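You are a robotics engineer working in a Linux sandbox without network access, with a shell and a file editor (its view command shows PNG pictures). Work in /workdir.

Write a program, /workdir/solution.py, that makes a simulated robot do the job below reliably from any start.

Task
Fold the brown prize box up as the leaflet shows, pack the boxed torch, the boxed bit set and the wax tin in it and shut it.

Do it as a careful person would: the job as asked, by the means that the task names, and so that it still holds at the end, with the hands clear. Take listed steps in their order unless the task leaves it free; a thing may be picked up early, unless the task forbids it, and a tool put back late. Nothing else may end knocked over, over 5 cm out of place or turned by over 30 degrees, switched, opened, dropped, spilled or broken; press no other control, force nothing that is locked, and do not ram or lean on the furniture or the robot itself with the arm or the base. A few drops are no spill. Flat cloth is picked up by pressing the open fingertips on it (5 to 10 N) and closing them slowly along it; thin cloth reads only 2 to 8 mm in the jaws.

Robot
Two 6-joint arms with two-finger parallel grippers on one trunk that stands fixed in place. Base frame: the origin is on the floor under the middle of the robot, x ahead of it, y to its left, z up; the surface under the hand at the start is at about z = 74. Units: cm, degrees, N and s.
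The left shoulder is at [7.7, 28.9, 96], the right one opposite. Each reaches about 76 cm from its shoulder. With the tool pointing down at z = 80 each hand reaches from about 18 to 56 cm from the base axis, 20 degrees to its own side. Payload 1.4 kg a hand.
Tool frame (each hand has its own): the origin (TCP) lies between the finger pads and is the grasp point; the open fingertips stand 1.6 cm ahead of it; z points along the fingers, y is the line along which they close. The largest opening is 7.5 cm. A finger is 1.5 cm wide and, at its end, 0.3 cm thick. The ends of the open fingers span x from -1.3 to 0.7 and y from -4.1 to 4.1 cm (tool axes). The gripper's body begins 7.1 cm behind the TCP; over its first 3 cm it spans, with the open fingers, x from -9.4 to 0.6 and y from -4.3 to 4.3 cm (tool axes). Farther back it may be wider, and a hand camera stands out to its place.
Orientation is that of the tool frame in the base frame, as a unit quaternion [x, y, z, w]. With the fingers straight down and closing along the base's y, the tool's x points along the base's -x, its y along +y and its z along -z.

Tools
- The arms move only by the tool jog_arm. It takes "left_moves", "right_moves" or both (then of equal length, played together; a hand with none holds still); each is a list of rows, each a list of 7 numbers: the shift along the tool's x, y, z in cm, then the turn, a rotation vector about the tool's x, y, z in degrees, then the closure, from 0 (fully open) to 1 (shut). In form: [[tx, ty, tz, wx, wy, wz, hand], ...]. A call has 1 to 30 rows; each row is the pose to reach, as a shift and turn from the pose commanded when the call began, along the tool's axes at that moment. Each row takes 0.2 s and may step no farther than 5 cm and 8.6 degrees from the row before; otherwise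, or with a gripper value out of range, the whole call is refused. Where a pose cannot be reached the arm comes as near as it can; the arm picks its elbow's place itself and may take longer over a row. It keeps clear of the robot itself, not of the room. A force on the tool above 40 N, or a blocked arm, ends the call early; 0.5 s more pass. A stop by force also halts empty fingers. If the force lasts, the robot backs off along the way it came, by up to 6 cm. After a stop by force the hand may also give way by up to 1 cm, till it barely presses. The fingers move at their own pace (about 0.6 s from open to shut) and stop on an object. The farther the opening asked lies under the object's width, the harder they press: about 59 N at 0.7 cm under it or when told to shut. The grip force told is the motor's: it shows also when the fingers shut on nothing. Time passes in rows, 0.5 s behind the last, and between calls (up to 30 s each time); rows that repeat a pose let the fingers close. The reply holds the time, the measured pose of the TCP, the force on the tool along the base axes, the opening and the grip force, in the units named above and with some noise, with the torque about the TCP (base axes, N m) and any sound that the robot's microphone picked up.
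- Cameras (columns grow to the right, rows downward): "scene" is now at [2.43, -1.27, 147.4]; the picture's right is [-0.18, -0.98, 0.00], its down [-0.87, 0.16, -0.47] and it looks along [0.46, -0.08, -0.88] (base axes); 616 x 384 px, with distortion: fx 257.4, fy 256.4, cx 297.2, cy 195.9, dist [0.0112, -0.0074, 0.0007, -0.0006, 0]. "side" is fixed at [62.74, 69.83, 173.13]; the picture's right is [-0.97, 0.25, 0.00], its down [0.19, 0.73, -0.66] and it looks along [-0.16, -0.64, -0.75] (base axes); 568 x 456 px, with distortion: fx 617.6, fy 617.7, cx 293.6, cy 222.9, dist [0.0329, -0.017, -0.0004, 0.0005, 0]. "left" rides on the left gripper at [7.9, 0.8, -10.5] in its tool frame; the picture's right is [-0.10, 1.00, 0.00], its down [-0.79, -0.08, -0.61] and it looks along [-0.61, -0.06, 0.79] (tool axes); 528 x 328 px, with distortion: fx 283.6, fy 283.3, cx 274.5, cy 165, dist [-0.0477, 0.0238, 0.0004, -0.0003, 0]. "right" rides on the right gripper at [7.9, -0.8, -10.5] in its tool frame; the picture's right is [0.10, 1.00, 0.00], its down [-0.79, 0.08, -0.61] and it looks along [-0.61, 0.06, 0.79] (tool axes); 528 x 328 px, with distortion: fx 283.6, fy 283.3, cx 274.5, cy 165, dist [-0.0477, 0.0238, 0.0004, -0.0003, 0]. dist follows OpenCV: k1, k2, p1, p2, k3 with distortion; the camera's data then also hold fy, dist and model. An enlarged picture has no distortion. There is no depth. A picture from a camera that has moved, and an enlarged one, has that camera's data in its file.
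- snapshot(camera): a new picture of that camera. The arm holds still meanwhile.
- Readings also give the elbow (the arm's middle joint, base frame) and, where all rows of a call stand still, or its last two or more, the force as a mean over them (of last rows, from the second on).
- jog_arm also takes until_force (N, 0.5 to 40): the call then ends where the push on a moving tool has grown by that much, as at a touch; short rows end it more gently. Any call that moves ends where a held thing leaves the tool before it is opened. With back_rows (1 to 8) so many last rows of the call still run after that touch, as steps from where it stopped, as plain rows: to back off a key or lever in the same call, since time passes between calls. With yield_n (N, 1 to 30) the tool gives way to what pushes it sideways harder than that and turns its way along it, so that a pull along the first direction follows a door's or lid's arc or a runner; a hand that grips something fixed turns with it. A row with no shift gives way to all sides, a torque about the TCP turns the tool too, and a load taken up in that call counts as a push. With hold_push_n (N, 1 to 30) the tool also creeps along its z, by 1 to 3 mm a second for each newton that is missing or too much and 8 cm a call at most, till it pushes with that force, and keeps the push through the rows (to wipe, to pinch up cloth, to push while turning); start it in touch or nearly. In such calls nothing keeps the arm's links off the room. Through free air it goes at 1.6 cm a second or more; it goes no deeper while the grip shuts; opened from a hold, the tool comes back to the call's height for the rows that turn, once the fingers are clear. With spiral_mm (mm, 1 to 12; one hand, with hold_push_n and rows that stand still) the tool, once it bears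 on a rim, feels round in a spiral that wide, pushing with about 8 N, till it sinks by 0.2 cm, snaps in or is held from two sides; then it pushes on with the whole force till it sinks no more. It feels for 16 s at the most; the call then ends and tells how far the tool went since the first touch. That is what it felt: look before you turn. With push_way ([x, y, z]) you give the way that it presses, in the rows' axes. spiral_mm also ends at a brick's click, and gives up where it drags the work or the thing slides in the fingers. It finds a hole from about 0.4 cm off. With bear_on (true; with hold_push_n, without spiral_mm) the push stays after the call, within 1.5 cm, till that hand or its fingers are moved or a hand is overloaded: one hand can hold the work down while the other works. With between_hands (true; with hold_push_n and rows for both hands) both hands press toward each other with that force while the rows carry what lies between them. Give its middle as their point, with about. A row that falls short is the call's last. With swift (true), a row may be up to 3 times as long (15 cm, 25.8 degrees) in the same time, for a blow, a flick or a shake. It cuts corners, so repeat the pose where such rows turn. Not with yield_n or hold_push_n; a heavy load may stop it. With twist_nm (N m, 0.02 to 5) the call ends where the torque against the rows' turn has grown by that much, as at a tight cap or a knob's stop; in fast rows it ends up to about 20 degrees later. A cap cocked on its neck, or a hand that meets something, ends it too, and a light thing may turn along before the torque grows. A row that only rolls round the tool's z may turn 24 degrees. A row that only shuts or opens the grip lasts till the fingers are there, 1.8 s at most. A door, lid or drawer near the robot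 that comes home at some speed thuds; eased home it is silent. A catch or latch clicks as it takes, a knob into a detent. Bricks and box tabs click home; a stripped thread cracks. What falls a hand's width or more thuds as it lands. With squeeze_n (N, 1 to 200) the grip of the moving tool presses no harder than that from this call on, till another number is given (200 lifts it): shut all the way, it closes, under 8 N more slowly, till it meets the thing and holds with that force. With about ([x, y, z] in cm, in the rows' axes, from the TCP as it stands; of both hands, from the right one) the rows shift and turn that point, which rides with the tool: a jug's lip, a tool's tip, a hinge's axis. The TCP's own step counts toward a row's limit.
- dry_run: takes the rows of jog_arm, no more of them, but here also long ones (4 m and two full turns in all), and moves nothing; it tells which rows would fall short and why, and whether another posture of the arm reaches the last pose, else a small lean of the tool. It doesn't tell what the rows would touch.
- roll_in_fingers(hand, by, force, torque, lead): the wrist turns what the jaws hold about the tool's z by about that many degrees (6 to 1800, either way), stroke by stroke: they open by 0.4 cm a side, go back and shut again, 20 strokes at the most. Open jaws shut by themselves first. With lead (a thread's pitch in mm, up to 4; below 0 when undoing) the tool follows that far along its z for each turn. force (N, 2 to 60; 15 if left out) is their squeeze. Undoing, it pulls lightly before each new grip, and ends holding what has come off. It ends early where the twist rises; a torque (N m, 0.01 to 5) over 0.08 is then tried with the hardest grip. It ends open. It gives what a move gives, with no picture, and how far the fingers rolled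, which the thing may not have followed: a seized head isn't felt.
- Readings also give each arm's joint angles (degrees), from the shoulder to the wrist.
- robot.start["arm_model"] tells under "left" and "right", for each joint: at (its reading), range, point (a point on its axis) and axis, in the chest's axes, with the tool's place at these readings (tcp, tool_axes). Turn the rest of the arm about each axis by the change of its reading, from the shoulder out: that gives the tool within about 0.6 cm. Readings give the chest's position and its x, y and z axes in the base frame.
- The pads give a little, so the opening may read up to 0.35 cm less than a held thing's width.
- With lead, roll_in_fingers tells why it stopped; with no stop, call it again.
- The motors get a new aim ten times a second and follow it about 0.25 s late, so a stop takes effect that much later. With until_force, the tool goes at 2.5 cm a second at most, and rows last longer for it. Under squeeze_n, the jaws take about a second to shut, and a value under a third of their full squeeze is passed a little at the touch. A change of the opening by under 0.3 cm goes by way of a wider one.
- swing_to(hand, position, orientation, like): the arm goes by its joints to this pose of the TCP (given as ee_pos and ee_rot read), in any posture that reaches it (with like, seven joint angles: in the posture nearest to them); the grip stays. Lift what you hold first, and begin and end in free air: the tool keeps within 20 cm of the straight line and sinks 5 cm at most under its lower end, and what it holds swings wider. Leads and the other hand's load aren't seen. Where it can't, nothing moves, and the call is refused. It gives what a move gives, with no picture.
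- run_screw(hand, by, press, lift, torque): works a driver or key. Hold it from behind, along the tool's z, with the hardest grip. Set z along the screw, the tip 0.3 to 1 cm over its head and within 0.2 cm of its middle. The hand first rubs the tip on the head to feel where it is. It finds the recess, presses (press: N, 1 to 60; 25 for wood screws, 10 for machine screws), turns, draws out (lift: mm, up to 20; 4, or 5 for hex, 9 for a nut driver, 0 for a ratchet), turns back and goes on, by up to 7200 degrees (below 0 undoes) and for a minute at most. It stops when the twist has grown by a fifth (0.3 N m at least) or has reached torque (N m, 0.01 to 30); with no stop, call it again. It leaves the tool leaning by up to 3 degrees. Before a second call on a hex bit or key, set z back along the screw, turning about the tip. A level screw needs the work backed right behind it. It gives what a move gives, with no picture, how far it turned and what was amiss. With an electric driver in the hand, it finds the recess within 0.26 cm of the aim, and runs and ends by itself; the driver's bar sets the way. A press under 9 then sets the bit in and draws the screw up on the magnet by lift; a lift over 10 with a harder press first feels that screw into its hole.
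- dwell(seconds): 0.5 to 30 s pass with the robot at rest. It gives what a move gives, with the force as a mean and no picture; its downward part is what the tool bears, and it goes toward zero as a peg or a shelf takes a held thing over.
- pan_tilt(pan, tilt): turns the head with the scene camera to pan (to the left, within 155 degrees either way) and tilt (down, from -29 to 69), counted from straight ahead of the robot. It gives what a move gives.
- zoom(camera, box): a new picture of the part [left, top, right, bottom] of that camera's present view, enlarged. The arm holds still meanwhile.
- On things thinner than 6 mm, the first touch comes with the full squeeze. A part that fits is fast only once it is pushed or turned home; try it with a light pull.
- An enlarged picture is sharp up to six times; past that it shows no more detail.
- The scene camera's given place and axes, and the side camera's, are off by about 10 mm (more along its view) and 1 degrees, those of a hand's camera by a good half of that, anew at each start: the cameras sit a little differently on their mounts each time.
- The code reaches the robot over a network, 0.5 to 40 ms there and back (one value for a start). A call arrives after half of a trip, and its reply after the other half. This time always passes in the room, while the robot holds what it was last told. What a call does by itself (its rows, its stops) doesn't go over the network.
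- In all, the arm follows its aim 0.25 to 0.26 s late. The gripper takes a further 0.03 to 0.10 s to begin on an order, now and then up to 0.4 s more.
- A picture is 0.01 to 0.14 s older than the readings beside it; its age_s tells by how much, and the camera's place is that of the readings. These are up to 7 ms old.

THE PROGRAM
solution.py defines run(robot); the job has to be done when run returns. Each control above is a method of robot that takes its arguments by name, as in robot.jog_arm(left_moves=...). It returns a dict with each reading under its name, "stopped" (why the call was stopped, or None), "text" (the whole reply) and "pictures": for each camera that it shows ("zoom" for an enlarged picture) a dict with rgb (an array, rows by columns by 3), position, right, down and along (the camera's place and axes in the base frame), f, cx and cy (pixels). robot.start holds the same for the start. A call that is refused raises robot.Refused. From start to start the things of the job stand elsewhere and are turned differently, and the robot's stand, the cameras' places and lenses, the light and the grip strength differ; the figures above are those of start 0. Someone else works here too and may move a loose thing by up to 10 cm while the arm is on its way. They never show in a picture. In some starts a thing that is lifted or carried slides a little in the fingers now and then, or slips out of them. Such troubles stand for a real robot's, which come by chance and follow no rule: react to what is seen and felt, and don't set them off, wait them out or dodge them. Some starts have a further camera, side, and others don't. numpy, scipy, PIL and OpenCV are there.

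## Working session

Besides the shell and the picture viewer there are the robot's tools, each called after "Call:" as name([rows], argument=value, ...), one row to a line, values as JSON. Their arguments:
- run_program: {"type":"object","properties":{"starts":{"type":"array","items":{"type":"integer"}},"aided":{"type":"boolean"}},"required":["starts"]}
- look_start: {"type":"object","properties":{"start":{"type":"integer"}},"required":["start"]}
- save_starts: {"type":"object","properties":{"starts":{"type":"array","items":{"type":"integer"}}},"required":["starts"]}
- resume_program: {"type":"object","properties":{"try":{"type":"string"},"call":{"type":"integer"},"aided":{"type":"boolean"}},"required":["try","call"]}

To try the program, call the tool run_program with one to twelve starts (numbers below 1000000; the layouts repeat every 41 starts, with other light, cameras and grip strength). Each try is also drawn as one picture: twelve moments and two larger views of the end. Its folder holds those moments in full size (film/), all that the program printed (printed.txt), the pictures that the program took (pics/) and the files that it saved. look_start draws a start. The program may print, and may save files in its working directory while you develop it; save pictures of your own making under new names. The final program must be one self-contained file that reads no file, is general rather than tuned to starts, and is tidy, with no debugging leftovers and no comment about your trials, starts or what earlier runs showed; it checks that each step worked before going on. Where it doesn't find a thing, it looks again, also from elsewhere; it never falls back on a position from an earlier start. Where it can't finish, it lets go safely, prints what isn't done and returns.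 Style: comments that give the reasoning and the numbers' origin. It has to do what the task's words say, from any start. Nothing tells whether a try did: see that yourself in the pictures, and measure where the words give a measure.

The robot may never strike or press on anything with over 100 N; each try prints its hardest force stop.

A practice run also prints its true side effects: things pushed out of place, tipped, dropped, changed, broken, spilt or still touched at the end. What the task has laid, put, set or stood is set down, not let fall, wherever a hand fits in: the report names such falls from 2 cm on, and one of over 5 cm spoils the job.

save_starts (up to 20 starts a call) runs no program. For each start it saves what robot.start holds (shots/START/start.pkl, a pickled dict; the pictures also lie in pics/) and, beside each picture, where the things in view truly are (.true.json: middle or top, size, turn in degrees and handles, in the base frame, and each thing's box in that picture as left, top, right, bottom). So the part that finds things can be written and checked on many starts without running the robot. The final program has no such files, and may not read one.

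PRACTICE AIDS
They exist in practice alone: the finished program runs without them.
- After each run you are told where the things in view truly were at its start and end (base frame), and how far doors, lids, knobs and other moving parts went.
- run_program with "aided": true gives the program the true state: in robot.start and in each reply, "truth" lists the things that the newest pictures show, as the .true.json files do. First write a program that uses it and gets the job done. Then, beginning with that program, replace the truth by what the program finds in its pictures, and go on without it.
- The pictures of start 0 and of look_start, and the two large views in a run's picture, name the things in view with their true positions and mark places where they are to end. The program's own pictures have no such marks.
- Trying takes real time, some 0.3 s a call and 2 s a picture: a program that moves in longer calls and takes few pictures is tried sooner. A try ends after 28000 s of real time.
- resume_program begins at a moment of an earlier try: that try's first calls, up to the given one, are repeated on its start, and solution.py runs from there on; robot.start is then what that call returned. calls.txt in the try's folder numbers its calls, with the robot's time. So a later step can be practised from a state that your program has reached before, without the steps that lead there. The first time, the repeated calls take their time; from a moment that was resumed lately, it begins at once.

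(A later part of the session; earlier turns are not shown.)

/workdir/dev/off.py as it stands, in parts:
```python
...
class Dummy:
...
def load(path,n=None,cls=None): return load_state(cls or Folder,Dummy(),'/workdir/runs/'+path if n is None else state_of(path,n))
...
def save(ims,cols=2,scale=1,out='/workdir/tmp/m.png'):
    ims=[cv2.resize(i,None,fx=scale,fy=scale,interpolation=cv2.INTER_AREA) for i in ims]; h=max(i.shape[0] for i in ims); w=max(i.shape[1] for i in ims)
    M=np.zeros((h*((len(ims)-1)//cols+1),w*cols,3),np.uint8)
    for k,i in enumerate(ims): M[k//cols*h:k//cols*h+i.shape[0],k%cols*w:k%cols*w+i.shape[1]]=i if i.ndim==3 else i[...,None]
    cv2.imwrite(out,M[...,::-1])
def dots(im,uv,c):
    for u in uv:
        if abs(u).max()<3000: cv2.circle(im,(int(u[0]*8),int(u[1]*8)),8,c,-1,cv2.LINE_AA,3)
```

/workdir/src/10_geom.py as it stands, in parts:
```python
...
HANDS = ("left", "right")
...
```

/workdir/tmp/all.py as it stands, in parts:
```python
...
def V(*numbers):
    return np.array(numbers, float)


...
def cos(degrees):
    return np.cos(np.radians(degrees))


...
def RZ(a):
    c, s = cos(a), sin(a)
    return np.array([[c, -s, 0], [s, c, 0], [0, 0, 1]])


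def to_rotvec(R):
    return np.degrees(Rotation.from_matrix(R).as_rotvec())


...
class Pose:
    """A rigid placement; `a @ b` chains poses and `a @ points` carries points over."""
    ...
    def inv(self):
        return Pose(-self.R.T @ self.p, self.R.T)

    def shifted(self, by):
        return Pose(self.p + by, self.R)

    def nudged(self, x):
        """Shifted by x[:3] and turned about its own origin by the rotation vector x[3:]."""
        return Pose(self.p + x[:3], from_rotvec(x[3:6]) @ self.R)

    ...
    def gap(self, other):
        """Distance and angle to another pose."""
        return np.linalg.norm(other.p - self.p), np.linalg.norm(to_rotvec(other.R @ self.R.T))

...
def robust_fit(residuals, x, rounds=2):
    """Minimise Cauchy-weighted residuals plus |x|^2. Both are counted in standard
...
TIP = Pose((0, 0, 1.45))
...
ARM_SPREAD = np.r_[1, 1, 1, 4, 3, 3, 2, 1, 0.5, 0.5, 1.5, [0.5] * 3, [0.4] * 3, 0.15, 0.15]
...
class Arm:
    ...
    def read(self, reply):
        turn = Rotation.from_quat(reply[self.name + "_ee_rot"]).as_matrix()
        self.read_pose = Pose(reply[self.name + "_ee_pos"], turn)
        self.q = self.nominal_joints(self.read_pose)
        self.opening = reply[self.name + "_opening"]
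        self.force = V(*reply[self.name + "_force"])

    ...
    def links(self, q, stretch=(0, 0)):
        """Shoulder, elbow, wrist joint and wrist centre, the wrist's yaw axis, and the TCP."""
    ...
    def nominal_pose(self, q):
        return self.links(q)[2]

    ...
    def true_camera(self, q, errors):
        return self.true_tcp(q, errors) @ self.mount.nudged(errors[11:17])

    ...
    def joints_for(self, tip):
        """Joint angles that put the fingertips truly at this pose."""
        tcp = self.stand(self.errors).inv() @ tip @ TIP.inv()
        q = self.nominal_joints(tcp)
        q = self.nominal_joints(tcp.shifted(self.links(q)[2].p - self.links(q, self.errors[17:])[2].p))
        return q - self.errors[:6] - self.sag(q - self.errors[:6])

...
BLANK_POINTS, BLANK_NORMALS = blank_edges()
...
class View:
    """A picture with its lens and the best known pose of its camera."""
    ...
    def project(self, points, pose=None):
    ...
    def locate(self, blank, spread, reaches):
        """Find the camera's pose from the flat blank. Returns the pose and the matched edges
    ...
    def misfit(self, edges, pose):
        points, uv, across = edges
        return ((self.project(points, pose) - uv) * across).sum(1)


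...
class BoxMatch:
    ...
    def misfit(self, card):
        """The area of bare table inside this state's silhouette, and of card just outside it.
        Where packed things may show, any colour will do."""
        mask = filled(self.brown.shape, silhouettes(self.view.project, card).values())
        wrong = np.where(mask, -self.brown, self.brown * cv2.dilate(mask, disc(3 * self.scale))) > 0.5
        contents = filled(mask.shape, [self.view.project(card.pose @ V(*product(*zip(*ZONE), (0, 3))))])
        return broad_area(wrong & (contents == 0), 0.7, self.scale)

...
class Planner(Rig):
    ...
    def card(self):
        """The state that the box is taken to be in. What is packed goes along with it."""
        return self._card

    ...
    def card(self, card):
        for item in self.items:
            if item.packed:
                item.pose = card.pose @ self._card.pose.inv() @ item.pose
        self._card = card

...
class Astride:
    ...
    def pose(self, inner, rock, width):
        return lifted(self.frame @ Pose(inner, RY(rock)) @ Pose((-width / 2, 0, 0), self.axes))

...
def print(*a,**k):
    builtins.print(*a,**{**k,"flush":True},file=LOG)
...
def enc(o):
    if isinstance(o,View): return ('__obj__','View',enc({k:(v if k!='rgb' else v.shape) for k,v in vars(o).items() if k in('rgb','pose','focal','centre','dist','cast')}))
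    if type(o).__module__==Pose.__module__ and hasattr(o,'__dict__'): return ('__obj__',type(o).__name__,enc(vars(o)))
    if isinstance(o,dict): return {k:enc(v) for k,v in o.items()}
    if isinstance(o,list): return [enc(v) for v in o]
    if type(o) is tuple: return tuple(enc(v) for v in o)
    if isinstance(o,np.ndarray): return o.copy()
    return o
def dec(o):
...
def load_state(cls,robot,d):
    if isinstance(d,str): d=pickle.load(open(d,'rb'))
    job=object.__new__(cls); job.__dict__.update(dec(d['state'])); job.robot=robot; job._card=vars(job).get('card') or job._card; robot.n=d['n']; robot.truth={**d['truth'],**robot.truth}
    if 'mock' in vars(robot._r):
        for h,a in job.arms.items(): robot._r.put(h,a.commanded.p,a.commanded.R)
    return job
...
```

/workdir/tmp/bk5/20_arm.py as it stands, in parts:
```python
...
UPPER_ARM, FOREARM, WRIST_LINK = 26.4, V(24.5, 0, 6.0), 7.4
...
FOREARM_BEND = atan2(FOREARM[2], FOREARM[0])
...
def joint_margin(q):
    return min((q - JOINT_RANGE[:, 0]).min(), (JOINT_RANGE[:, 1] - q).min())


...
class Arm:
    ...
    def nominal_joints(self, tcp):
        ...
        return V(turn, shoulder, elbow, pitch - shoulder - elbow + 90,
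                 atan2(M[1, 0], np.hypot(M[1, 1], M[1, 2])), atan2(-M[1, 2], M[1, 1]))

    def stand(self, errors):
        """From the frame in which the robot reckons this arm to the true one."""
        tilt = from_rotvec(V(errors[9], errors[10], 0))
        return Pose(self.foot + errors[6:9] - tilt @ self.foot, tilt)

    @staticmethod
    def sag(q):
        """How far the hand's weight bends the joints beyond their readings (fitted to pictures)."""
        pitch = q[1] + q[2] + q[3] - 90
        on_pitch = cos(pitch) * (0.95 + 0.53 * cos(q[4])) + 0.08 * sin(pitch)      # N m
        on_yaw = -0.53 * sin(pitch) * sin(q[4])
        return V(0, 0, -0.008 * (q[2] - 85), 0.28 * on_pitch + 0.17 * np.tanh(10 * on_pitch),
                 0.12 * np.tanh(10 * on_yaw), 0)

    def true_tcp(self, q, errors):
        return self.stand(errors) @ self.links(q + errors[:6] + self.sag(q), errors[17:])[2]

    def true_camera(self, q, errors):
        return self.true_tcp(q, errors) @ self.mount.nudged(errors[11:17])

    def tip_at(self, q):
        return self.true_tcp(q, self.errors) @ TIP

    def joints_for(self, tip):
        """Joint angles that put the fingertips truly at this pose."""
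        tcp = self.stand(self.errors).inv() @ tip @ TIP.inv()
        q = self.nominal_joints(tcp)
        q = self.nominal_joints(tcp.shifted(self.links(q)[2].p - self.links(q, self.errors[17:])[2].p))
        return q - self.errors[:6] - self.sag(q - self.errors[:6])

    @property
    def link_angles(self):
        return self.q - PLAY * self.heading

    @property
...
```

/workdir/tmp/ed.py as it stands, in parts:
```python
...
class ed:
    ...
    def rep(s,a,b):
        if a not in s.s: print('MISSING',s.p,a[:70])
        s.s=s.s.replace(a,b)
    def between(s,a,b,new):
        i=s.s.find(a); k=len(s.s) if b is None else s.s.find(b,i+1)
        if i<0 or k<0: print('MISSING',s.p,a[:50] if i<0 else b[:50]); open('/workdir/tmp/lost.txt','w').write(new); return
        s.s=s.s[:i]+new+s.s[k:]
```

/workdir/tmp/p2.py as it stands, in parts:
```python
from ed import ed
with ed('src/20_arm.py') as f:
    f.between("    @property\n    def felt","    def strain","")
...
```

View /workdir/tmp/m.png

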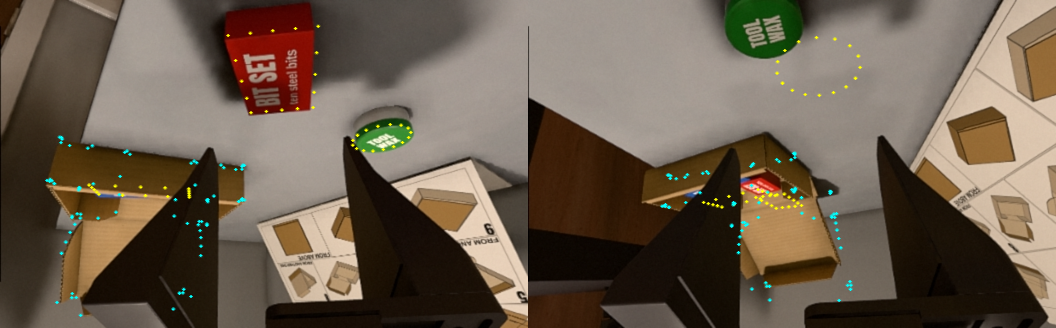

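```bash
cd /workdir && cat > tmp/a1.py <<'E'
exec(open('/workdir/dev/off.py').read())
S=pickle.load(open('/workdir/runs/081_start1/states.pkl','rb'))
j=load_state(Job,Dummy(),S[540]); a=j.arms['left']
print(a.errors.round(2)); print(j.arms['right'].errors.round(2))
print((a.read_pose@a.mount).p,(a.nominal_pose(a.q)@a.mount).p, a.true_camera(a.q,a.errors).p, j.fix.p,j.fix.yaw)
v=pickle.load(open('/workdir/runs/081_start1/view_0540.pkl','rb'))
print(v['fresh'])
V0=View(dict(rgb=v['rgb'],f=v['focal'][0],fy=v['focal'][1],cx=v['centre'][0],cy=v['centre'][1],dist=v['dist']),Pose(v['p'],v['R']))
j0=load_state(Job,Dummy(),S[536]); 
for s in (0,0.02,0.04,0.06,0.1):
    q=a.q+s*(a.parked-a.q); P=a.true_camera(q,a.errors); print(s,P.p,V0.project(j.items[2].pose@V(0,0,1),P))
E
OMP_NUM_THREADS=1 python tmp/a1.py | cut -c1-1500; grep -n "^cal" runs/081_start1/log.txt
```

```text
[-0.65  0.55  0.73 -8.41 -0.72 -3.79 -4.68  1.33  0.23 -0.14 -1.1   0.09 -0.24  0.17  0.29  0.21 -0.03 -0.13 -0.12]
[-1.19 -0.15  0.92 -0.86  0.69 -1.05 -2.41  1.23 -0.22 -0.04 -0.44  0.11 -0.11 -0.32 -0.48 -0.12 -0.    0.06  0.07]
[55.87 28.71 87.11] [55.87 28.71 87.11] [52.36 29.09 87.01] [-1.93  1.29  0.  ] -1.0052037396299227
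[{'name': 'brown prize box', 'centre': [41.6, -7.6, 74.1], 'size': [17.3, 15.3, 0.3], 'yaw': -168.0, 'tilt': 0, 'foot_top_z': [74.0, 74.3]}, {'name': 'boxed torch', 'centre': [39.8, -5.1, 75.6], 'size': [9.8, 3.2, 2.6], 'yaw': 26.0, 'tilt': 0, 'foot_top_z': [74.3, 76.9]}, {'name': 'brown prize box inside', 'top': [41.6, -7.8, 74.3], 'size': [14.6, 11.6], 'yaw': -168.0}, {'name': 'boxed bit set', 'centre': [44.4, -9.7, 75.3], 'size': [6.6, 4.2, 2.0], 'yaw': 101.0, 'tilt': 0, 'foot_top_z': [74.3, 76.3]}, {'name': 'wax tin', 'centre': [53.1, 16.5, 75.0], 'size': [4.7, 4.7, 2.0], 'yaw': 89.0, 'tilt': 0, 'foot_top_z': [74.0, 76.0]}, {'name': 'brown prize box left front ear', 'centre': [46.1, 0.8, 76.3], 'handles': [[44.2, 0.4, 75.4]], 'moves': 'turns', 'axis': [0.02, 0.0, 1.0], 'pivot': [48.7, 1.3, 76.3], 'now': 89.5, 'shut_open': [90.0, 0.0]}, {'name': 'steel ball', 'centre': [47.3, 37.0, 75.9], 'size': [1.6, 1.6, 1.6], 'yaw': -90.0, 'tilt': 0, 'foot_top_z': [75.1, 76.7]}, {'name': 'brown prize box wall top', 'centre': [40.1, -0.4, 78.3], 'moves': 'turns', 'axis': [0.98, 0.2, 0.0], 'pivot': [40.1, -0.1, 78.2], 'now': 84.9, 'shut_open': [90.0, 0.0]}, {'name': 'brown prize box front wall', 'centre': [40.1, -0.1, 76.2], 'moves': 'turns', 'axis': [0.98, 0.2, 0.0], 'pivot': [40.1, -0.1, 74.1], 'now': 89.3, 'shut_open': [90.0, 0.0]}, {'name': 'teal cell', 'centre': [51.5, 38.8, 75.7], 'size': [6.5, 1.8, 1.8], 'yaw': -90.0, 'tilt': 11, 'foot_top_z': [74.6, 76.8]}, {'name': 'brown prize 
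0 [52.36 29.09 87.01] [290.5   68.19]
0.02 [51.85 29.77 87.92] [292.99  66.45]
0.04 [51.32 30.43 88.82] [294.98  65.42]
0.06 [50.74 31.07 89.72] [296.53  65.  ]
0.1 [49.51 32.29 91.47] [298.39  65.55]
1:cal left 154/0.8 65/1.0 141/0.9 222/0.6 105/0.9 152/34.5 97/7.2 104/0.9 70/0.5 137/0.4 111/0.6 152/0.8 [-0.4  1.1  0.1 -8.  -0.7 -3.6 -5.1  1.4 -0. ]
4:cal right 125/0.5 124/0.3 85/0.3 133/0.3 98/0.3 74/0.6 135/0.3 102/0.4 106/0.4 167/0.2 76/0.6 154/0.4 [-1.2 -0.1  0.9 -0.9  0.7 -1.1 -2.4  1.2 -0.2]
```

```bash
cd /workdir && cat > tmp/a1.py <<'E'
exec(open('/workdir/dev/off.py').read())
d='081_start1'
S=pickle.load(open(f'/workdir/runs/{d}/states.pkl','rb'))
J=load_state(Job,Dummy(),S[540]); A=J.arms['left']
ims=[]
for f in sorted(glob.glob(f'/workdir/runs/{d}/view_00[0-3]*.pkl')):
    v=pickle.load(open(f,'rb'))
    if v['cam']!='left': continue
    j=load_state(Job,Dummy(),S[v['n']]); a=j.arms['left']
    V0=View(dict(rgb=v['rgb'],f=v['focal'][0],fy=v['focal'][1],cx=v['centre'][0],cy=v['centre'][1],dist=v['dist']),a.true_camera(a.link_angles,A.errors))
    P,e=V0.locate(j.card.pose,(1.5,4),(40,30,20,12,6,3,3))
    print(v['n'],a.q.round(0),(P.p-V0.pose.p).round(1),to_rotvec(P.R@V0.pose.R.T).round(1),len(e[0]),np.sqrt(np.mean(V0.misfit(e,P)**2)).round(1),a.errors[[3,6]].round(1))
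    im=v['rgb'].copy(); dots(im,V0.project(j.card.pose@BLANK_POINTS),(0,255,255)); ims.append(im)
save(ims,4,0.6)
E
OMP_NUM_THREADS=1 python tmp/a1.py | cut -c1-200
```

```text
9 [-34.  36.  85.  31.  -6.  -6.] [ 0.1  0.1 -0.3] [-0.3 -0.2 -0.3] 154 0.1 [0. 0.]
11 [-65.  22. 123. -21.  29.  21.] [ 0.4  0.1 -0.1] [-0.   0.3 -0.3] 65 0.1 [-6.3 -4. ]
13 [-25.  18. 151. -47. -16.  73.] [0.1 0.1 0.1] [ 0.1  0.2 -0.2] 141 0.2 [-7.1 -4.4]
15 [-47.  15. 111.  43.  30.  92.] [ 0.3  0.2 -0. ] [-0.1  0.3 -0.1] 222 0.2 [-7.8 -4.7]
17 [-70.  66.  41.  56.  37.  96.] [ 0.1  0.4 -0.2] [-0.6  0.1 -0. ] 105 0.2 [-8.1 -4.5]
19 [-22.  69.  32.  69. -34.  78.] [ 1.6 -0.7  3.8] [-3.1 -7.8 -0.4] 151 0.2 [-7.9 -4.5]
21 [-21.  61.  36.  80.   0. -65.] [-1.7  0.7 -0.7] [-0.3 -1.3 -0.5] 97 0.2 [-9.  -4.3]
23 [ -5.  52.  72.  39. -40. -91.] [-0.3 -0.3  0. ] [ 0.4 -0.7 -0.2] 104 0.2 [-7.6 -5.8]
25 [-48.  43. 104. -23. -34. -97.] [0.2 0.5 0.4] [-0.4  0.4 -0.5] 69 0.1 [-7.7 -5.4]
27 [  -8.   23.  135.  -11.  -39. -103.] [-0.1 -0.1 -0. ] [ 0.2 -0.3 -0.1] 138 0.2 [-7.7 -5.4]
29 [-39.   3. 137.  -3.  21. -91.] [ 0.1  0.3 -0.4] [-0.3 -0.4 -0.3] 111 0.2 [-7.7 -5.3]
31 [ -66.   55.   55.   58.   34. -107.] [-0.1  0.2 -0.1] [-0.5 -0.2 -0.5] 152 0.2 [-7.9 -5.3]
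```

View /workdir/tmp/m.png

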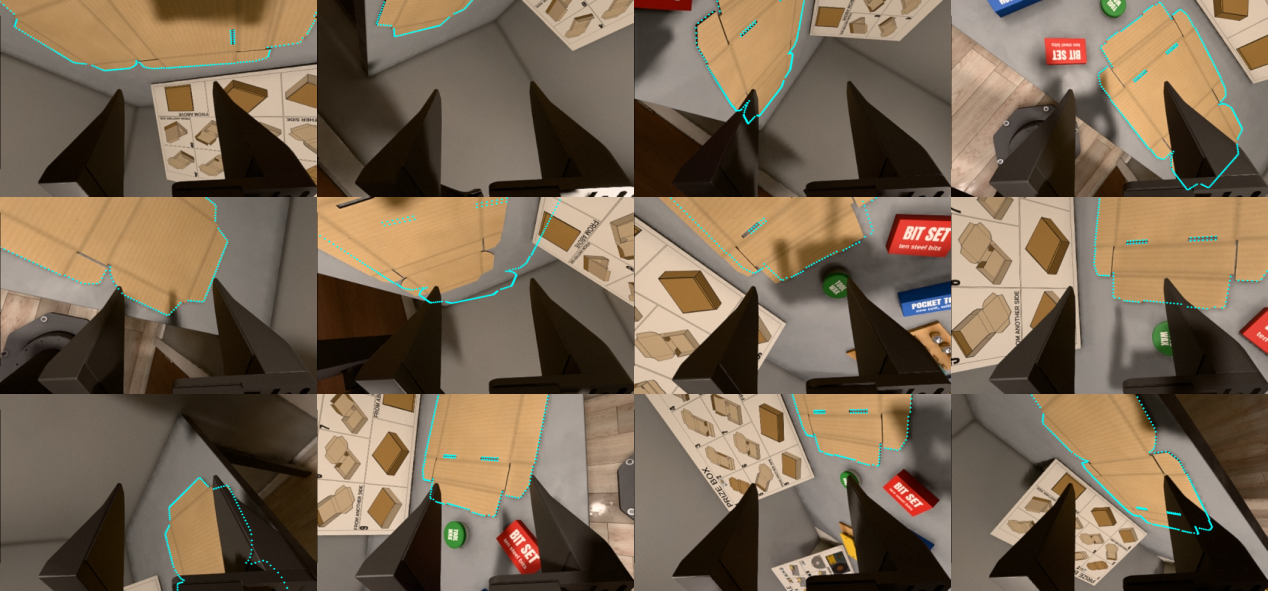

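```bash
cd /workdir && grep -H "^cal" runs/0[5-9]*/log.txt | python3 -c "
import sys,re
for l in sys.stdin:
    r=[float(x) for x in re.findall(r'\d+/([\d.]+)',l.split(':',1)[1])]
    print(l.split('/')[1],l.split()[1],[(k,x) for k,x in enumerate(r) if x>1.3],re.sub(' +',' ',l[l.index('['):].strip()))
"; python3 -c "
import pickle,glob
s=pickle.load(open(glob.glob('/workdir/shots/*/start.pkl')[0],'rb'))
for j in s['arm_model']['left']['joints'] if 'joints' in s['arm_model']['left'] else s['arm_model']['left'].items(): print(j)
"; grep -n -m3 "" runs/081_start1/log.txt | cut -c1-200; sed -n 16,24p runs/081_start1/calls.txt
```

```text
068_start1 left [(0, 2.2), (1, 1.8), (5, 15.0), (6, 3.1), (7, 12.4), (11, 1.4)] [-0.2 2. -0.4 -8.4 -0.2 -3.2 -5.4 1.1 0.4]
068_start1 right [] [-1.1 -0.1 0.8 -0.8 0.7 -1. -2.4 1.2 -0.3]
068_start16 left [(6, 1.7)] [ 0.3 0. 1.1 5.1 -0.3 -4.5 0.8 -0. -0.5]
068_start16 right [] [ 1.7 0.2 1. 1. -2.7 -1.3 0.1 -0.3 -0.2]
068_start2 left [] [ 0.7 0.7 1. -0.9 -1.8 -2.4 -0.7 0.6 -0.2]
068_start2 right [] [ 0.6 0.5 1.2 -1.9 -1. 0.2 -0.8 0.7 -0.1]
068_start7 left [(1, 9.2), (2, 19.0), (3, 1.4), (10, 2.2)] [ 0.9 1.1 0.3 3.4 -1.2 1.4 2.2 -0.9 -0.4]
068_start7 right [(6, 5.7), (7, 2.6), (10, 12.6), (11, 2.0)] [ 0.2 -1.1 1.4 -6.1 0.3 -0.7 -0.9 -0.8 0.3]
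070_start2 left [] [ 0.7 0.7 1.1 -0.9 -1.9 -2.4 -0.7 0.6 -0.2]
070_start2 right [] [ 0.5 0.4 1.2 -1.9 -0.9 0.1 -0.8 0.7 -0.1]
070_start7 left [(1, 1.8), (10, 1.4)] [ 0.7 0.3 1. 2.9 -1.6 1. 2.4 -0.7 -0.2]
070_start7 right [(2, 22.9)] [ 0.5 -0.2 0.9 -6. 0.2 -0.7 -0.6 -1. 0.5]
076_start3 left [] [-0.3 0.1 0.6 0.2 0.6 0.7 1.6 -0.8 -0.3]
076_start3 right [] [ 0.3 0.3 0.9 -4.6 -0.7 1.5 -0.1 -0.8 -0.1]
076_start4 left [] [-1.2 -0.3 1.1 2. 1.8 0.9 2.4 -0.1 -0.4]
076_start4 right [] [-0.7 0.5 1.6 0.8 0.3 1.2 1.4 0.2 -0.2]
079_start17 left [] [ 0.6 0.2 1.4 -0.6 0.8 1.2 -2.2 -1.5 -0.2]
079_start17 right [] [ 0.6 0.2 1.1 2.7 0.6 5.4 0.2 -1.4 -0.4]
079_start19 left [] [ 0.5 0.4 0.7 1. -0.5 -0.9 1. 0.1 -0.2]
079_start19 right [] [ 0.1 0.7 1. 2.5 0.8 -2.5 2.1 0.2 -0.4]
080_start19 left [] [ 0.5 0.4 0.7 1. -0.6 -0.9 0.9 0.1 -0.3]
080_start19 right [] [-0. 0.6 0.9 2.6 0.8 -2.5 2.1 0.2 -0.5]
080_start58 left [(11, 4.5)] [-0.4 0.4 1.2 -0.6 0.8 1.8 0.8 -2.2 -0.1]
080_start58 right [] [-0.6 0.2 1. 2.9 0.8 5.4 2.2 -2.3 -0.5]
081_start1 left [(5, 34.5), (6, 7.2)] [-0.4 1.1 0.1 -8. -0.7 -3.6 -5.1 1.4 -0. ]
081_start1 right [] [-1.2 -0.1 0.9 -0.9 0.7 -1.1 -2.4 1.2 -0.2]
081_start58 left [] [-0.4 0.4 1.3 -0.7 0.7 1.7 0.8 -2.2 -0.1]
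081_start58 right [] [-0.6 0.1 1.1 2.7 0.8 5.3 2.2 -2.2 -0.5]
('at', [22.11, 22.17, 0.0, 84.21, 72.99, 89.56, 21.92])
('range', [[-148.0, 173.0], [-88.0, 118.0], [0.0, 0.0], [2.0, 175.0], [-88.0, 88.0], [2.0, 178.0], [-118.0, 118.0]])
('point', [[6.0, 30.0, -4.09], [7.85, 29.25, 0.0], [7.85, 29.25, 0.0], [17.08, 25.5, 24.45], [40.43, 16.01, 23.3], [44.16, 14.5, 15.94], [40.53, 15.95, 12.37]])
('axis', [[0.0, 0.0, -1.0], [0.3763, 0.9265, 0.0], [0.0, 0.0, 0.0], [0.3763, 0.9265, 0.0], [0.3763, 0.9265, 0.0], [0.9264, -0.3763, 0.0111], [-0.0074, 0.0113, 0.9999]])
('slides', [False, False, False, False, False, False, False])
('tcp', [36.23, 15.81, -0.76])
('tool_axes', [[-1.0, 0.0033, -0.0074], [0.0034, 0.9999, -0.0113], [0.0074, -0.0113, -0.9999]])
1:cal left 154/0.8 65/1.0 141/0.9 222/0.6 105/0.9 152/34.5 97/7.2 104/0.9 70/0.5 137/0.4 111/0.6 152/0.8 [-0.4  1.1  0.1 -8.  -0.7 -3.6 -5.1  1.4 -0. ]
2:fit0 
3:   => [36 62s] (48.6,-4.0,-12.5)  T (48.6,-4.0,-12.5)  
16 25.6 s jog_arm
17 25.6 s snapshot
18 32.0 s jog_arm
19 32.0 s snapshot
20 38.2 s jog_arm
21 38.2 s snapshot
22 41.8 s jog_arm
23 41.8 s snapshot
24 45.6 s jog_arm
```

```bash
cd /workdir && cat > tmp/a1.py <<'E'
exec(open('/workdir/dev/off.py').read())
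for d,h,ref in (('081_start1','left',0),('068_start1','left','081_start1'),('070_start7','right',0),('068_start7','right','070_start7'),('068_start7','left','070_start7'),('080_start58','left',0)):
  S=pickle.load(open(f'/workdir/runs/{d}/states.pkl','rb')); R=pickle.load(open(f'/workdir/runs/{ref}/states.pkl','rb')) if ref else S
  A=dec(R[max(R)]['state']['arms'][h]); print(d,h)
  for f in sorted(glob.glob(f'/workdir/runs/{d}/view_00[0-6]*.pkl')):
    v=pickle.load(open(f,'rb'))
    if v['cam']!=h: continue
    j=load_state(Job,Dummy(),S[v['n']]); a=j.arms[h]
    V0=View(dict(rgb=v['rgb'],f=v['focal'][0],fy=v['focal'][1],cx=v['centre'][0],cy=v['centre'][1],dist=v['dist']),a.true_camera(a.link_angles,A.errors))
    P,e=V0.locate(j.card.pose,(3,6),(60,40,30,20,12,6,3,3))
    tcp=P@a.mount.nudged(A.errors[11:17]).inv(); dq=A.joints_for(tcp@TIP)-a.link_angles
    if abs(dq).max()>1.5 or a.q[2]<45 or a.q[3]>65: print(' ',v['n'],a.q.round(0),'dq',dq.round(1),'q-aim',(a.q-a.aim)[1:4].round(1),len(e[0]),np.sqrt(np.mean(V0.misfit(e,P)**2)).round(1),'dt %.1f'%(S[v['n']-1]['t']-S[v['n']-2]['t']))
E
OMP_NUM_THREADS=1 python tmp/a1.py | sed 's/  */ /g' | cut -c1-200
```

```text
081_start1 left
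 17 [-70. 66. 41. 56. 37. 96.] dq [ 0.2 -1.7 3.7 -2.5 -0.4 0.1] q-aim [-0.3 0.3 0.4] 105 0.2 dt 3.6
 19 [-22. 69. 32. 69. -34. 78.] dq [ 11.6 -18.2 31. -17.9 -9. 14.3] q-aim [ 2.4 -0.2 0.8] 84 0.5 dt 6.4
 21 [-21. 61. 36. 80. 0. -65.] dq [ 0. -8.7 18.1 -10.5 0. 0.6] q-aim [-0.6 0.2 0.6] 97 0.2 dt 6.2
 29 [-39. 3. 137. -3. 21. -91.] dq [ 0.6 0.4 1. -2.1 -0.7 0.7] q-aim [-0. 1.1 -0.5] 111 0.2 dt 3.6
 31 [ -66. 55. 55. 58. 34. -107.] dq [ 0.1 -1.2 2.6 -2.3 -0.2 0.7] q-aim [-0.1 0.3 -0.1] 152 0.2 dt 3.2
068_start1 left
 17 [-70. 65. 42. 56. 36. 96.] dq [ 0.1 -1.7 3.6 -2.5 -0.3 0.3] q-aim [-0.9 1.7 0.1] 101 0.1 dt 3.0
 19 [-22. 70. 30. 71. -34. 78.] dq [ 5.2 -16.8 58.6 -57.4 -16.2 -6.5] q-aim [ 3.5 -2.1 2.7] 45 0.3 dt 5.8
 21 [-21. 61. 36. 79. 0. -65.] dq [ 0. -8.4 17.3 -10.2 0. 0.6] q-aim [-0.9 0.8 0.1] 97 0.2 dt 5.7
 23 [ -5. 52. 73. 39. -40. -91.] dq [-0.4 -1.4 4.4 -1.5 0.8 0. ] q-aim [-0.3 2.5 -0.1] 120 0.2 dt 3.0
 29 [-39. 3. 137. -3. 21. -92.] dq [ 0.7 0.3 0.9 -1.9 -0.8 0.7] q-aim [ 0. 1.2 -0.2] 111 0.2 dt 3.0
 31 [ -66. 55. 55. 58. 34. -108.] dq [ 0.1 -1.2 2.8 -2.5 -0.2 0.7] q-aim [-0.1 0.5 0. ] 150 0.2 dt 2.7
070_start7 right
 41 [ 66. 58. 51. 79. -28. -76.] dq [ 0.7 -0.7 3. -2.5 -1.5 1. ] q-aim [ 0.3 -0.5 0.2] 87 0.1 dt 4.8
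 43 [ 27. 68. 30. 78. 9. -108.] dq [-0. -4.5 3.6 -5.8 -0.3 0.3] q-aim [ 2.9 -2.4 0.9] 99 0.2 dt 3.1
 51 [ -3. 9. 163. -42. 38. 3.] dq [ -2. 39.6 -0.2 -51.8 6.7 -2.7] q-aim [0.3 0.3 0. ] 30 0.5 dt 5.4
 53 [ 41. 22. 136. -33. -15. 86.] dq [ -3.5 2.6 9.8 -18.1 5.8 4.3] q-aim [0.1 0.1 0. ] 30 0.3 dt 3.6
 57 [-7. 26. 86. 74. 7. 82.] dq [ 0.7 -0.9 1.3 -0.9 -0.6 0.8] q-aim [ 0.3 -0.2 0.5] 62 0.1 dt 3.2
 59 [23. 69. 35. 77. 40. 65.] dq [ 0.3 -5.9 11.2 -7.3 -0.6 0.7] q-aim [ 0.7 -1.7 1.5] 100 0.2 dt 3.5
 61 [ 32. 56. 36. 73. -33. 95.] dq [ 0.4 -3.7 6.4 -3.6 -0.1 0.3] q-aim [ 0. 0.1 -1.2] 70 0.2 dt 4.0
068_start7 right
 39 [ 32. 21. 99. 45. -4. -16.] dq [ 0.4 -0.6 1.4 -1.5 -0.6 0.3] q-aim [0.1 0.1 0.2] 141 0.2 dt 5.3
 41 [ 66. 58. 51. 79. -28. -76.] dq [ 0.5 -0.5 2.4 -2.1 -1.2 0.7] q-aim [ 0.3 -0.4 0.2] 87 0.1 dt 4.2
 43 [ 64. 24. 115. 14. -37. -87.] dq [ 0.2 0.1 1.3 -2. -0.5 -0.3] q-aim [ 0.1 0. -0. ] 96 0.2 dt 2.2
 47 [ 17. -8. 131. 32. 31. -92.] dq [-0.1 -0.1 1.2 -1.6 0.2 0.3] q-aim [ 0.4 -0. 0.4] 85 0.2 dt 3.1
 51 [ -3. 9. 163. -42. 38. 3.] dq [-20. 34.6 12.5 -33.8 27.6 -29.6] q-aim [0.7 0.1 0.2] 57 0.4 dt 4.4
 53 [ 41. 22. 136. -33. -15. 87.] dq [ -2.7 2.2 8.9 -16.4 4.5 3.3] q-aim [0.2 0.1 0.1] 31 0.3 dt 3.0
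 57 [-7. 26. 87. 73. 7. 82.] dq [ 0.5 -0.7 1. -0.7 -0.3 0.6] q-aim [ 0. 0.3 -0. ] 65 0.1 dt 2.6
 59 [23. 69. 35. 77. 39. 65.] dq [ 0.4 -5.1 6.5 -6.4 -0.7 0.7] q-aim [ 0.7 -1.6 1.7] 84 0.2 dt 2.8
 61 [ 32. 56. 37. 72. -34. 94.] dq [ 0.5 -4. 7. -3.9 -0.2 0.4] q-aim [-0.1 0.8 -1.5] 70 0.2 dt 3.5
068_start7 left
 11 [-20. 72. 33. 69. -35. -50.] dq [-0.3 -2.7 6.7 -2.9 0.4 -0.6] q-aim [-0.3 1.2 -0.7] 118 0.1 dt 3.4
 13 [ -64. 57. 49. 53. 27. -102.] dq [-0. 0.4 -3.5 0.1 0.2 0. ] q-aim [-0.1 -0.4 -0.3] 103 0.1 dt 2.7
 24 [-53. 28. 128. -29. 30. 107.] dq [ 10.1 0.3 -28.6 43.5 -18.5 -3.1] q-aim [ 0.3 -0.1 0.2] 105 0.4 dt 2.6
 30 [-47. 74. 34. 73. 39. 81.] dq [ -5.3 -3. 15.5 -11.9 14.9 -2.8] q-aim [0.1 0.4 0.1] 39 0.4 dt 2.4
 32 [-31. 49. 64. 76. -29. 108.] dq [-0.3 -1.2 2. -1.5 0.2 -0.6] q-aim [-0.1 0.4 0. ] 126 0.2 dt 4.1
080_start58 left
 13 [-13. 53. 58. 71. -33. -85.] dq [-0.3 -0. -0.2 0.1 0.4 -0.3] q-aim [0.4 0.2 0.4] 117 0.2 dt 3.7
 15 [ -65. 55. 53. 53. 26. -102.] dq [ -1. 2.4 8.6 -17.2 6.6 3.5] q-aim [-0.1 -0. 0.5] 57 0.4 dt 3.8
 30 [-36. 56. 47. 63. -37. 107.] dq [-0.1 -1.6 3.1 -2.2 0.2 -0.5] q-aim [ 1.9 -3.1 2.1] 120 0.2 dt 3.2
 32 [-49. 72. 40. 70. 39. 81.] dq [-1.4 1.5 0.9 -1. 4.1 -0.7] q-aim [ 1.3 -2.1 0.9] 65 0.4 dt 4.3
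```

```bash
cd /workdir && cat src/10_geom.py | sed -n 1,133p | grep -n "def \|^class\|^import\|^from" ; grep -n "def robust_fit" -A16 src/10_geom.py; cat > dev/cal9.py <<'E'
exec(open('/workdir/dev/off.py').read())
D={}
for d in '081_start1 068_start1 070_start7 068_start7 068_start16 070_start2 076_start3 076_start4 079_start17 079_start19 081_start58'.split():
  S=pickle.load(open(f'/workdir/runs/{d}/states.pkl','rb')); last=load_state(Job,Dummy(),S[max(S)])
  for h in HANDS:
    A=last.arms[h]; shots=[]
    for f in sorted(glob.glob(f'/workdir/runs/{d}/view_00[0-6]*.pkl')):
      v=pickle.load(open(f,'rb'))
      if v['cam']!=h: continue
      j=load_state(Job,Dummy(),S[v['n']]); a=j.arms[h]
      V0=View(dict(rgb=v['rgb'],f=v['focal'][0],fy=v['focal'][1],cx=v['centre'][0],cy=v['centre'][1],dist=v['dist']),a.true_camera(a.link_angles,A.errors))
      P,e=V0.locate(j.card.pose,(1.5,4),(40,30,20,12,6,3,3))
      r=np.sqrt(np.mean(V0.misfit(e,P)**2))
      if len(e[0])>55 and r<0.3: shots.append((enc(V0),a.link_angles,e,enc(P)))
    D[d,h]=dict(arm=enc(A),shots=shots,fix=enc(last.fix)); print(d,h,len(shots),last.fix@V(40,0,74),last.fix.yaw)
pickle.dump(D,open('/workdir/tmp/cal9.pkl','wb'))
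E
OMP_NUM_THREADS=1 python dev/cal9.py | grep left
```

```text
1:import re
2:from collections import Counter
3:from contextlib import suppress
4:from itertools import cycle, islice, product
6:import cv2
7:import numpy as np
8:from scipy.optimize import least_squares
9:from scipy.spatial.distance import cdist
10:from scipy.spatial.transform import Rotation
16:def other(hand):
20:class Trouble(Exception):
26:def V(*numbers):
30:def unit(v):
34:def sin(degrees):
38:def cos(degrees):
42:def atan2(y, x):
46:def wrap(degrees, period=360):
50:def RX(a):
55:def RY(a):
60:def RZ(a):
65:def to_rotvec(R):
69:def from_rotvec(w):
73:class Pose:
76:    def __init__(self, p=(0, 0, 0), R=np.eye(3)):
79:    def __matmul__(self, other):
84:    def inv(self):
87:    def shifted(self, by):
90:    def nudged(self, x):
94:    def toward(self, other, share):
97:    def gap(self, other):
102:    def yaw(self):
106:def on_table(x, y, yaw):
110:def tool(facing, lean=0, toward=0):
116:def jacobian(function, x, step=1e-3):
121:def robust_fit(residuals, x, rounds=2):
121:def robust_fit(residuals, x, rounds=2):
122-    """Minimise Cauchy-weighted residuals plus |x|^2. Both are counted in standard
123-    deviations, so x = 0 is the prior guess. Returns x and its covariance."""
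124-    for _ in range(rounds):
125-        r, J = jacobian(residuals, x)
126-        step = np.zeros(len(x))
127-        for _ in range(6):
128-            weighted = J.T / (1 + (r + J @ step) ** 2)
129-            information = weighted @ J + np.eye(len(x))
130-            step = -np.linalg.solve(information, weighted @ r + x)
131-        x = x + step
132-    return x, np.linalg.inv(information)
133-
081_start1 left 12 [38.06  0.58 74.  ] -1.0052037396299227
068_start1 left 11 [38.07  0.57 74.  ] -0.95290337949616
070_start7 left 12 [41.07 -0.59 74.  ] 0.4490261905449307
068_start7 left 12 [41.07 -0.61 74.  ] 0.45158636418116327
068_start16 left 12 [38.81 -0.19 74.  ] 0.8293423337888285
070_start2 left 12 [39.43  0.72 74.  ] 0.18842618596774344
076_start3 left 10 [41.46 -0.58 74.  ] -0.01831417959054319
076_start4 left 11 [40.88 -0.02 74.  ] -0.8075687118697102
079_start17 left 12 [38.09 -0.57 74.  ] 0.8742558646231087
079_start19 left 11 [40.57  0.31 74.  ] 0.4669738365819984
081_start58 left 12 [40.72 -2.03 74.  ] -0.21608473143392207
```

```bash
cd /workdir && cat > dev/cal10.py <<'E'
exec(open('/workdir/dev/off.py').read())
D=pickle.load(open('/workdir/tmp/cal9.pkl','rb'))
def J(a,q):
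    joints,yaw_axis,tcp=a.links(q); across=RZ(q[0])[:,1]
    axes=np.array([V(0,0,1),across,across,across,yaw_axis,tcp.R[:,2]]); o=np.vstack([a.foot,joints,joints[3]])
    return np.c_[np.cross(axes,tcp.p-o)/100,axes].T
def cam(a,q,e,fix,mode,lam):
    if mode=='A': return fix@a.true_camera(q,e)
    M=J(a,q+e[:6]*(mode=='C')); dq=np.degrees(M.T@np.linalg.solve(M@M.T+lam**2*np.eye(6),np.r_[e[6:9]/100,0,0,0]))
    e=e.copy(); e[6:9]=0
    return fix@a.true_camera(q+dq,e)
if __name__=='__main__':
 for key in [('081_start1','left'),('070_start7','right'),('068_start16','left'),('076_start3','right')]:
  d=D[key]; a=dec(d['arm']); fix=dec(d['fix']); shots=[(dec(v),q,e,dec(P)) for v,q,e,P in d['shots']]
  for mode,lam in (('A',0),('B',0),('B',0.01),('B',0.03),('C',0)):
    f=lambda x:[v.misfit(e,cam(a,q,x*ARM_SPREAD,fix,mode,lam)) for v,q,e,P in shots]
    x=a.errors.copy(); x[0]-=fix.yaw; x[6:9]-=fix@a.foot-a.foot
    x=robust_fit(lambda x:np.concatenate(f(x))/6,x/ARM_SPREAD,5)[0]
    print(key,mode,lam,' '.join('%.1f'%np.sqrt(np.mean(o**2)) for o in f(x)),(x*ARM_SPREAD)[:11].round(1))
E
OMP_NUM_THREADS=1 python dev/cal10.py | sed 's/  */ /g'
```

```text
('081_start1', 'left') A 0 0.7 1.0 1.0 0.6 0.9 34.3 7.2 0.9 0.6 0.4 0.5 0.9 [ 0.6 1.2 0. -8. -0.7 -3.5 -3.7 0.2 -0. -0.5 -1.4]
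('081_start1', 'left') B 0 0.5 0.8 0.9 0.4 0.8 43.7 1.2 0.5 0.6 0.4 0.8 0.5 [-0.1 0.1 1.6 -8.9 -0.5 -3.8 -2.7 0.2 0.4 -0.1 -0.8]
('081_start1', 'left') B 0.01 0.4 0.7 1.0 0.4 0.8 42.6 1.4 0.6 0.5 0.4 0.7 0.5 [ 0. 0.3 1.3 -8.7 -0.4 -3.8 -2.9 0.3 0.3 -0.2 -1. ]
('081_start1', 'left') B 0.03 0.5 0.6 1.4 0.6 1.1 33.2 8.9 1.0 0.5 0.4 0.6 0.8 [ 0.3 1.3 0.5 -8.4 -0.4 -3.6 -3.6 0.2 0.3 -0.5 -1.6]
('081_start1', 'left') C 0 0.4 0.9 0.6 0.3 1.1 42.9 1.2 0.4 0.8 0.3 0.5 0.5 [ 0.1 -0.2 1.3 -8.6 -0.9 -3.8 -2.9 0.1 0.1 0.1 -0.8]
('070_start7', 'right') A 0 0.8 0.7 23.0 0.9 0.3 0.5 0.8 0.7 1.0 0.4 0.8 1.0 [ 0.1 -0.3 0.9 -6. 0.2 -0.7 -1.9 -0.1 0.5 -0.2 0.1]
('070_start7', 'right') B 0 1.0 1.4 23.3 1.1 0.6 0.6 0.7 0.7 1.3 0.6 0.8 1.7 [ 0.2 -1. 1.5 -6.4 0.1 -0.7 -1.1 0.1 1.2 -0.6 1.5]
('070_start7', 'right') B 0.01 0.9 1.2 23.6 0.9 0.5 0.5 0.6 0.7 1.2 0.5 0.7 1.6 [ 0.1 -0.8 1.4 -6.4 0.1 -0.7 -1.3 0.1 1. -0.5 1.1]
('070_start7', 'right') B 0.03 0.9 0.8 19.6 1.0 0.4 0.8 0.8 0.8 1.2 0.9 1.2 1.5 [ 0.1 0.2 0.9 -6.2 0.2 -0.7 -2.2 -0.2 0.5 -0.2 -0.5]
('070_start7', 'right') C 0 1.0 1.2 23.1 1.0 0.6 0.5 0.6 0.7 1.5 0.5 0.8 1.7 [ 0.2 -1.2 1.6 -6.5 0.1 -0.6 -1.2 0.1 1.1 -0.6 1.5]
('068_start16', 'left') A 0 0.5 0.8 0.5 0.5 0.5 1.0 1.8 0.6 0.8 0.5 1.1 0.7 [-0.5 -0. 1.1 5.1 -0.3 -4.4 2.4 0.6 -0.5 -0.4 -0.6]
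('068_start16', 'left') B 0 0.5 0.6 0.7 0.4 0.5 0.3 0.7 0.4 0.7 0.5 1.0 0.6 [-0.4 -0.4 1.4 5.1 -0.3 -4.4 2.2 0.5 -0.6 -0. -0.9]
('068_start16', 'left') B 0.01 0.5 0.6 0.7 0.4 0.5 0.3 0.7 0.4 0.7 0.5 1.0 0.6 [-0.4 -0.5 1.4 5.1 -0.3 -4.4 2.3 0.5 -0.6 -0. -0.8]
('068_start16', 'left') B 0.03 0.5 0.5 0.7 0.4 0.7 0.7 0.8 0.4 0.6 0.5 1.0 0.5 [-0.4 -0.5 1.5 5.1 -0.3 -4.4 2.3 0.5 -0.6 -0.1 -0.8]
('068_start16', 'left') C 0 0.5 0.9 0.8 0.5 0.6 0.7 0.8 0.4 0.8 0.6 0.9 0.6 [-0.3 -0.5 1.4 5.1 -0.6 -4.4 2.1 0.5 -0.5 0. -0.7]
('076_start3', 'right') A 0 0.4 0.4 0.6 0.5 0.6 0.5 0.5 0.6 0.3 0.6 0.4 0.5 [ 0.3 0.3 0.9 -4.6 -0.7 1.6 -1.6 -0.2 -0. 0.2 -0.8]
('076_start3', 'right') B 0 0.3 0.4 0.4 0.5 0.3 0.3 0.3 0.4 0.4 0.5 0.4 0.4 [ 0.3 0.4 1.3 -5. -0.7 1.6 -1.5 -0.1 0.2 0.1 -0.7]
('076_start3', 'right') B 0.01 0.3 0.4 0.4 0.5 0.3 0.3 0.3 0.5 0.4 0.5 0.4 0.4 [ 0.3 0.5 1.2 -4.9 -0.7 1.6 -1.5 -0.2 0.2 0.2 -0.8]
('076_start3', 'right') B 0.03 0.5 0.5 0.6 0.6 1.0 0.6 0.5 0.8 0.4 0.7 0.5 0.9 [ 0.4 0.8 0.5 -4.5 -0.7 1.7 -1.7 -0.2 -0.1 0.2 -1.1]
('076_start3', 'right') C 0 0.4 0.3 0.4 0.5 0.3 0.3 0.3 0.4 0.4 0.5 0.5 0.4 [ 0.3 0.2 1.2 -4.9 -0.7 1.5 -1.5 -0.1 0.2 0.1 -0.6]
```

```bash
cd /workdir && cp -r src tmp/bk6 && grep -n "joint_margin\|in_range\|withdraw\|self.rest(" src/*.py | cut -c1-170 && cat > tmp/p.py <<'E'
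from ed import ed
with ed('src/20_arm.py') as f:
    f.between("    def true_tcp(self, q, errors):","    def true_camera(",'''    @staticmethod
    def least_bend(q, errors):
        """The elbow's bend at which the arm truly reaches farthest. The calibration pictures show that
        the wrist's error is made up for by a shift along x, taken as a straight step in the joints.
        As the arm stretches, that step turns the elbow too far, by this angle squared over the bend."""
        return np.degrees(np.sqrt(2 * abs((0.35 * errors[3] + 0.3) * cos(q[0])) / UPPER_ARM))

    @staticmethod
    def stretch(overturn, errors):
        """What the long links' errors and that turn of the elbow do to their length."""
        return errors[17:] - UPPER_ARM * np.radians(overturn) ** 2 / 8

    def margin(self, q):
        """How far a posture is from the joints' limits and from stretching to no avail."""
        return min(joint_margin(q), q[2] - FOREARM_BEND - 1.15 * self.least_bend(q, self.errors))

    def true_tcp(self, q, errors):
        q = q + errors[:6] + self.sag(q)
        overturn = self.least_bend(q, errors) ** 2 / max(q[2] - FOREARM_BEND, 8)
        return self.stand(errors) @ self.links(q, self.stretch(overturn, errors))[2]

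''')
    f.rep('''        q = self.nominal_joints(tcp.shifted(self.links(q)[2].p - self.links(q, self.errors[17:])[2].p))
''','''        half = (q[2] - FOREARM_BEND) ** 2 / 2           # bend and overturn add up in squares
        overturn = np.sqrt(half - np.sqrt(max(half ** 2 - self.least_bend(q, self.errors) ** 4, 0)))
        q = self.nominal_joints(tcp.shifted(self.links(q)[2].p - self.links(q, self.stretch(overturn, self.errors))[2].p))
''')
E
PYTHONPATH=tmp python tmp/p.py; sed -n '/def true_tcp/,/def tip_at/p' src/20_arm.py; cat > tmp/a1.py <<'E'
exec(open('/workdir/dev/off.py').read())
D=pickle.load(open('/workdir/tmp/cal9.pkl','rb'))
for key in [('081_start1','left'),('070_start7','right'),('070_start7','left'),('068_start16','left'),('076_start3','right'),('079_start19','right')]:
    d=D[key]; a=dec(d['arm']); shots=[(dec(v),q,e,dec(P)) for v,q,e,P in d['shots']]
    f=lambda x:[v.misfit(e,a.true_camera(q,x*ARM_SPREAD)) for v,q,e,P in shots]
    x=robust_fit(lambda x:np.concatenate(f(x))/6,a.errors/ARM_SPREAD,5)[0]; a.errors=x*ARM_SPREAD
    print(key,' '.join('%.1f(%.0f)'%(np.sqrt(np.mean(o**2)),a.margin(s[1])) for o,s in zip(f(x),shots)),a.errors[:11].round(1),a.errors[17:], max(a.tip_at(a.joints_for(a.tip_at(s[1]))).gap(a.tip_at(s[1]))[0] for s in shots if a.margin(s[1])>0))
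E
OMP_NUM_THREADS=1 python tmp/a1.py | sed 's/  */ /g'
```

```text
src/20_arm.py:26:def joint_margin(q):
src/20_arm.py:30:def in_range(q):
src/40_rig.py:72:        if min(joint_margin(q) for path in paths.values() for q, *_ in path) < 1.0:
src/40_rig.py:161:    def withdraw(self, hand, height, opening):
src/40_rig.py:164:        arm.aim = in_range(arm.q)
src/40_rig.py:166:        self.play({hand: [(in_range(q), *rest) for q, *rest in self.line(hand, [arm.tip.shifted(V(0, 0, height))], 6)]})
src/60_plan.py:124:            score = min(score, (min(joint_margin(q), joint_margin(q + arm.strain(q, push))) - 2) / 6)
src/60_plan.py:151:            if joint_margin(arm.joints_for(Pose(place, R))) > 4:
src/60_plan.py:239:                       joint_margin(q))
src/65_survey.py:81:            if joint_margin(q) < 8:
src/65_survey.py:139:        self.rest(*HANDS)
src/70_fold.py:424:                self.withdraw(press.hand, max(top[0].p[2] + 1.5 - presser.tip.p[2], 0), 0)
src/70_fold.py:427:        self.rest(press.hand)
src/90_job.py:69:                self.withdraw(hand, 7, min(arm.opening + 1.5, FULL_OPENING))
    def true_tcp(self, q, errors):
        q = q + errors[:6] + self.sag(q)
        overturn = self.least_bend(q, errors) ** 2 / max(q[2] - FOREARM_BEND, 8)
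        return self.stand(errors) @ self.links(q, self.stretch(overturn, errors))[2]

    def true_camera(self, q, errors):
        return self.true_tcp(q, errors) @ self.mount.nudged(errors[11:17])

    def tip_at(self, q):
('081_start1', 'left') 0.4(45) 0.8(52) 0.7(24) 0.5(27) 0.9(10) 40.7(-9) 0.9(-6) 0.5(27) 0.5(21) 0.4(15) 0.7(27) 0.6(11) [-0.5 0.4 0.6 -8. -0.8 -3.7 -4.8 1.3 -0.1 -0.2 -1.3] [ 0.01 -0.05] 0.005724426670158595
('070_start7', 'right') 0.7(43) 0.9(9) 28.9(-6) 1.1(27) 0.6(26) 0.6(14) 0.6(12) 1.4(32) 0.8(16) 0.3(14) 0.8(-1) 0.9(1) [ 0.4 -0.6 0.7 -5.4 0.2 -0.7 -0.6 -0.9 0. -0.2 -0. ] [0.14 0.05] 0.10969530680930206
('070_start7', 'left') 0.5(56) 0.6(-2) 0.7(16) 0.4(27) 0.5(30) 0.4(17) 0.5(40) 0.7(12) 0.5(26) 0.4(22) 1.3(4) 0.3(10) [ 0.7 0.1 1.3 2.9 -1.8 0.8 2.5 -0.7 -0.3 0.1 -0.6] [0.06 0.12] 0.03924692494698382
('068_start16', 'left') 0.5(56) 0.9(44) 0.7(28) 0.6(9) 0.5(33) 1.1(1) 0.7(-3) 0.4(8) 0.8(11) 0.3(32) 0.8(9) 0.5(24) [ 0.3 -0.7 1.9 4.7 -0.5 -4.5 1. -0.2 -0.3 0. -0.4] [0.02 0.09] 0.03645773158187964
('076_start3', 'right') 0.3(57) 0.4(40) 0.5(13) 0.5(34) 0.3(44) 0.3(8) 0.4(11) 0.5(13) 0.4(30) 0.5(23) 0.4(12) 0.4(4) [ 0.2 0.2 1.2 -4.9 -0.7 1.5 -0.1 -0.7 0.1 0.2 -0.7] [0.01 0.05] 0.008000919491240018
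('079_start19', 'right') 0.6(39) 0.4(9) 0.7(9) 0.4(32) 0.3(19) 0.4(16) 0.4(14) 0.7(14) 0.3(11) 0.3(9) 0.5(29) [ 0.1 0.6 1. 2.4 0.8 -2.5 2.2 0.2 -0.3 -0.1 -1. ] [0.08 0.09] 0.004242090809935824
```

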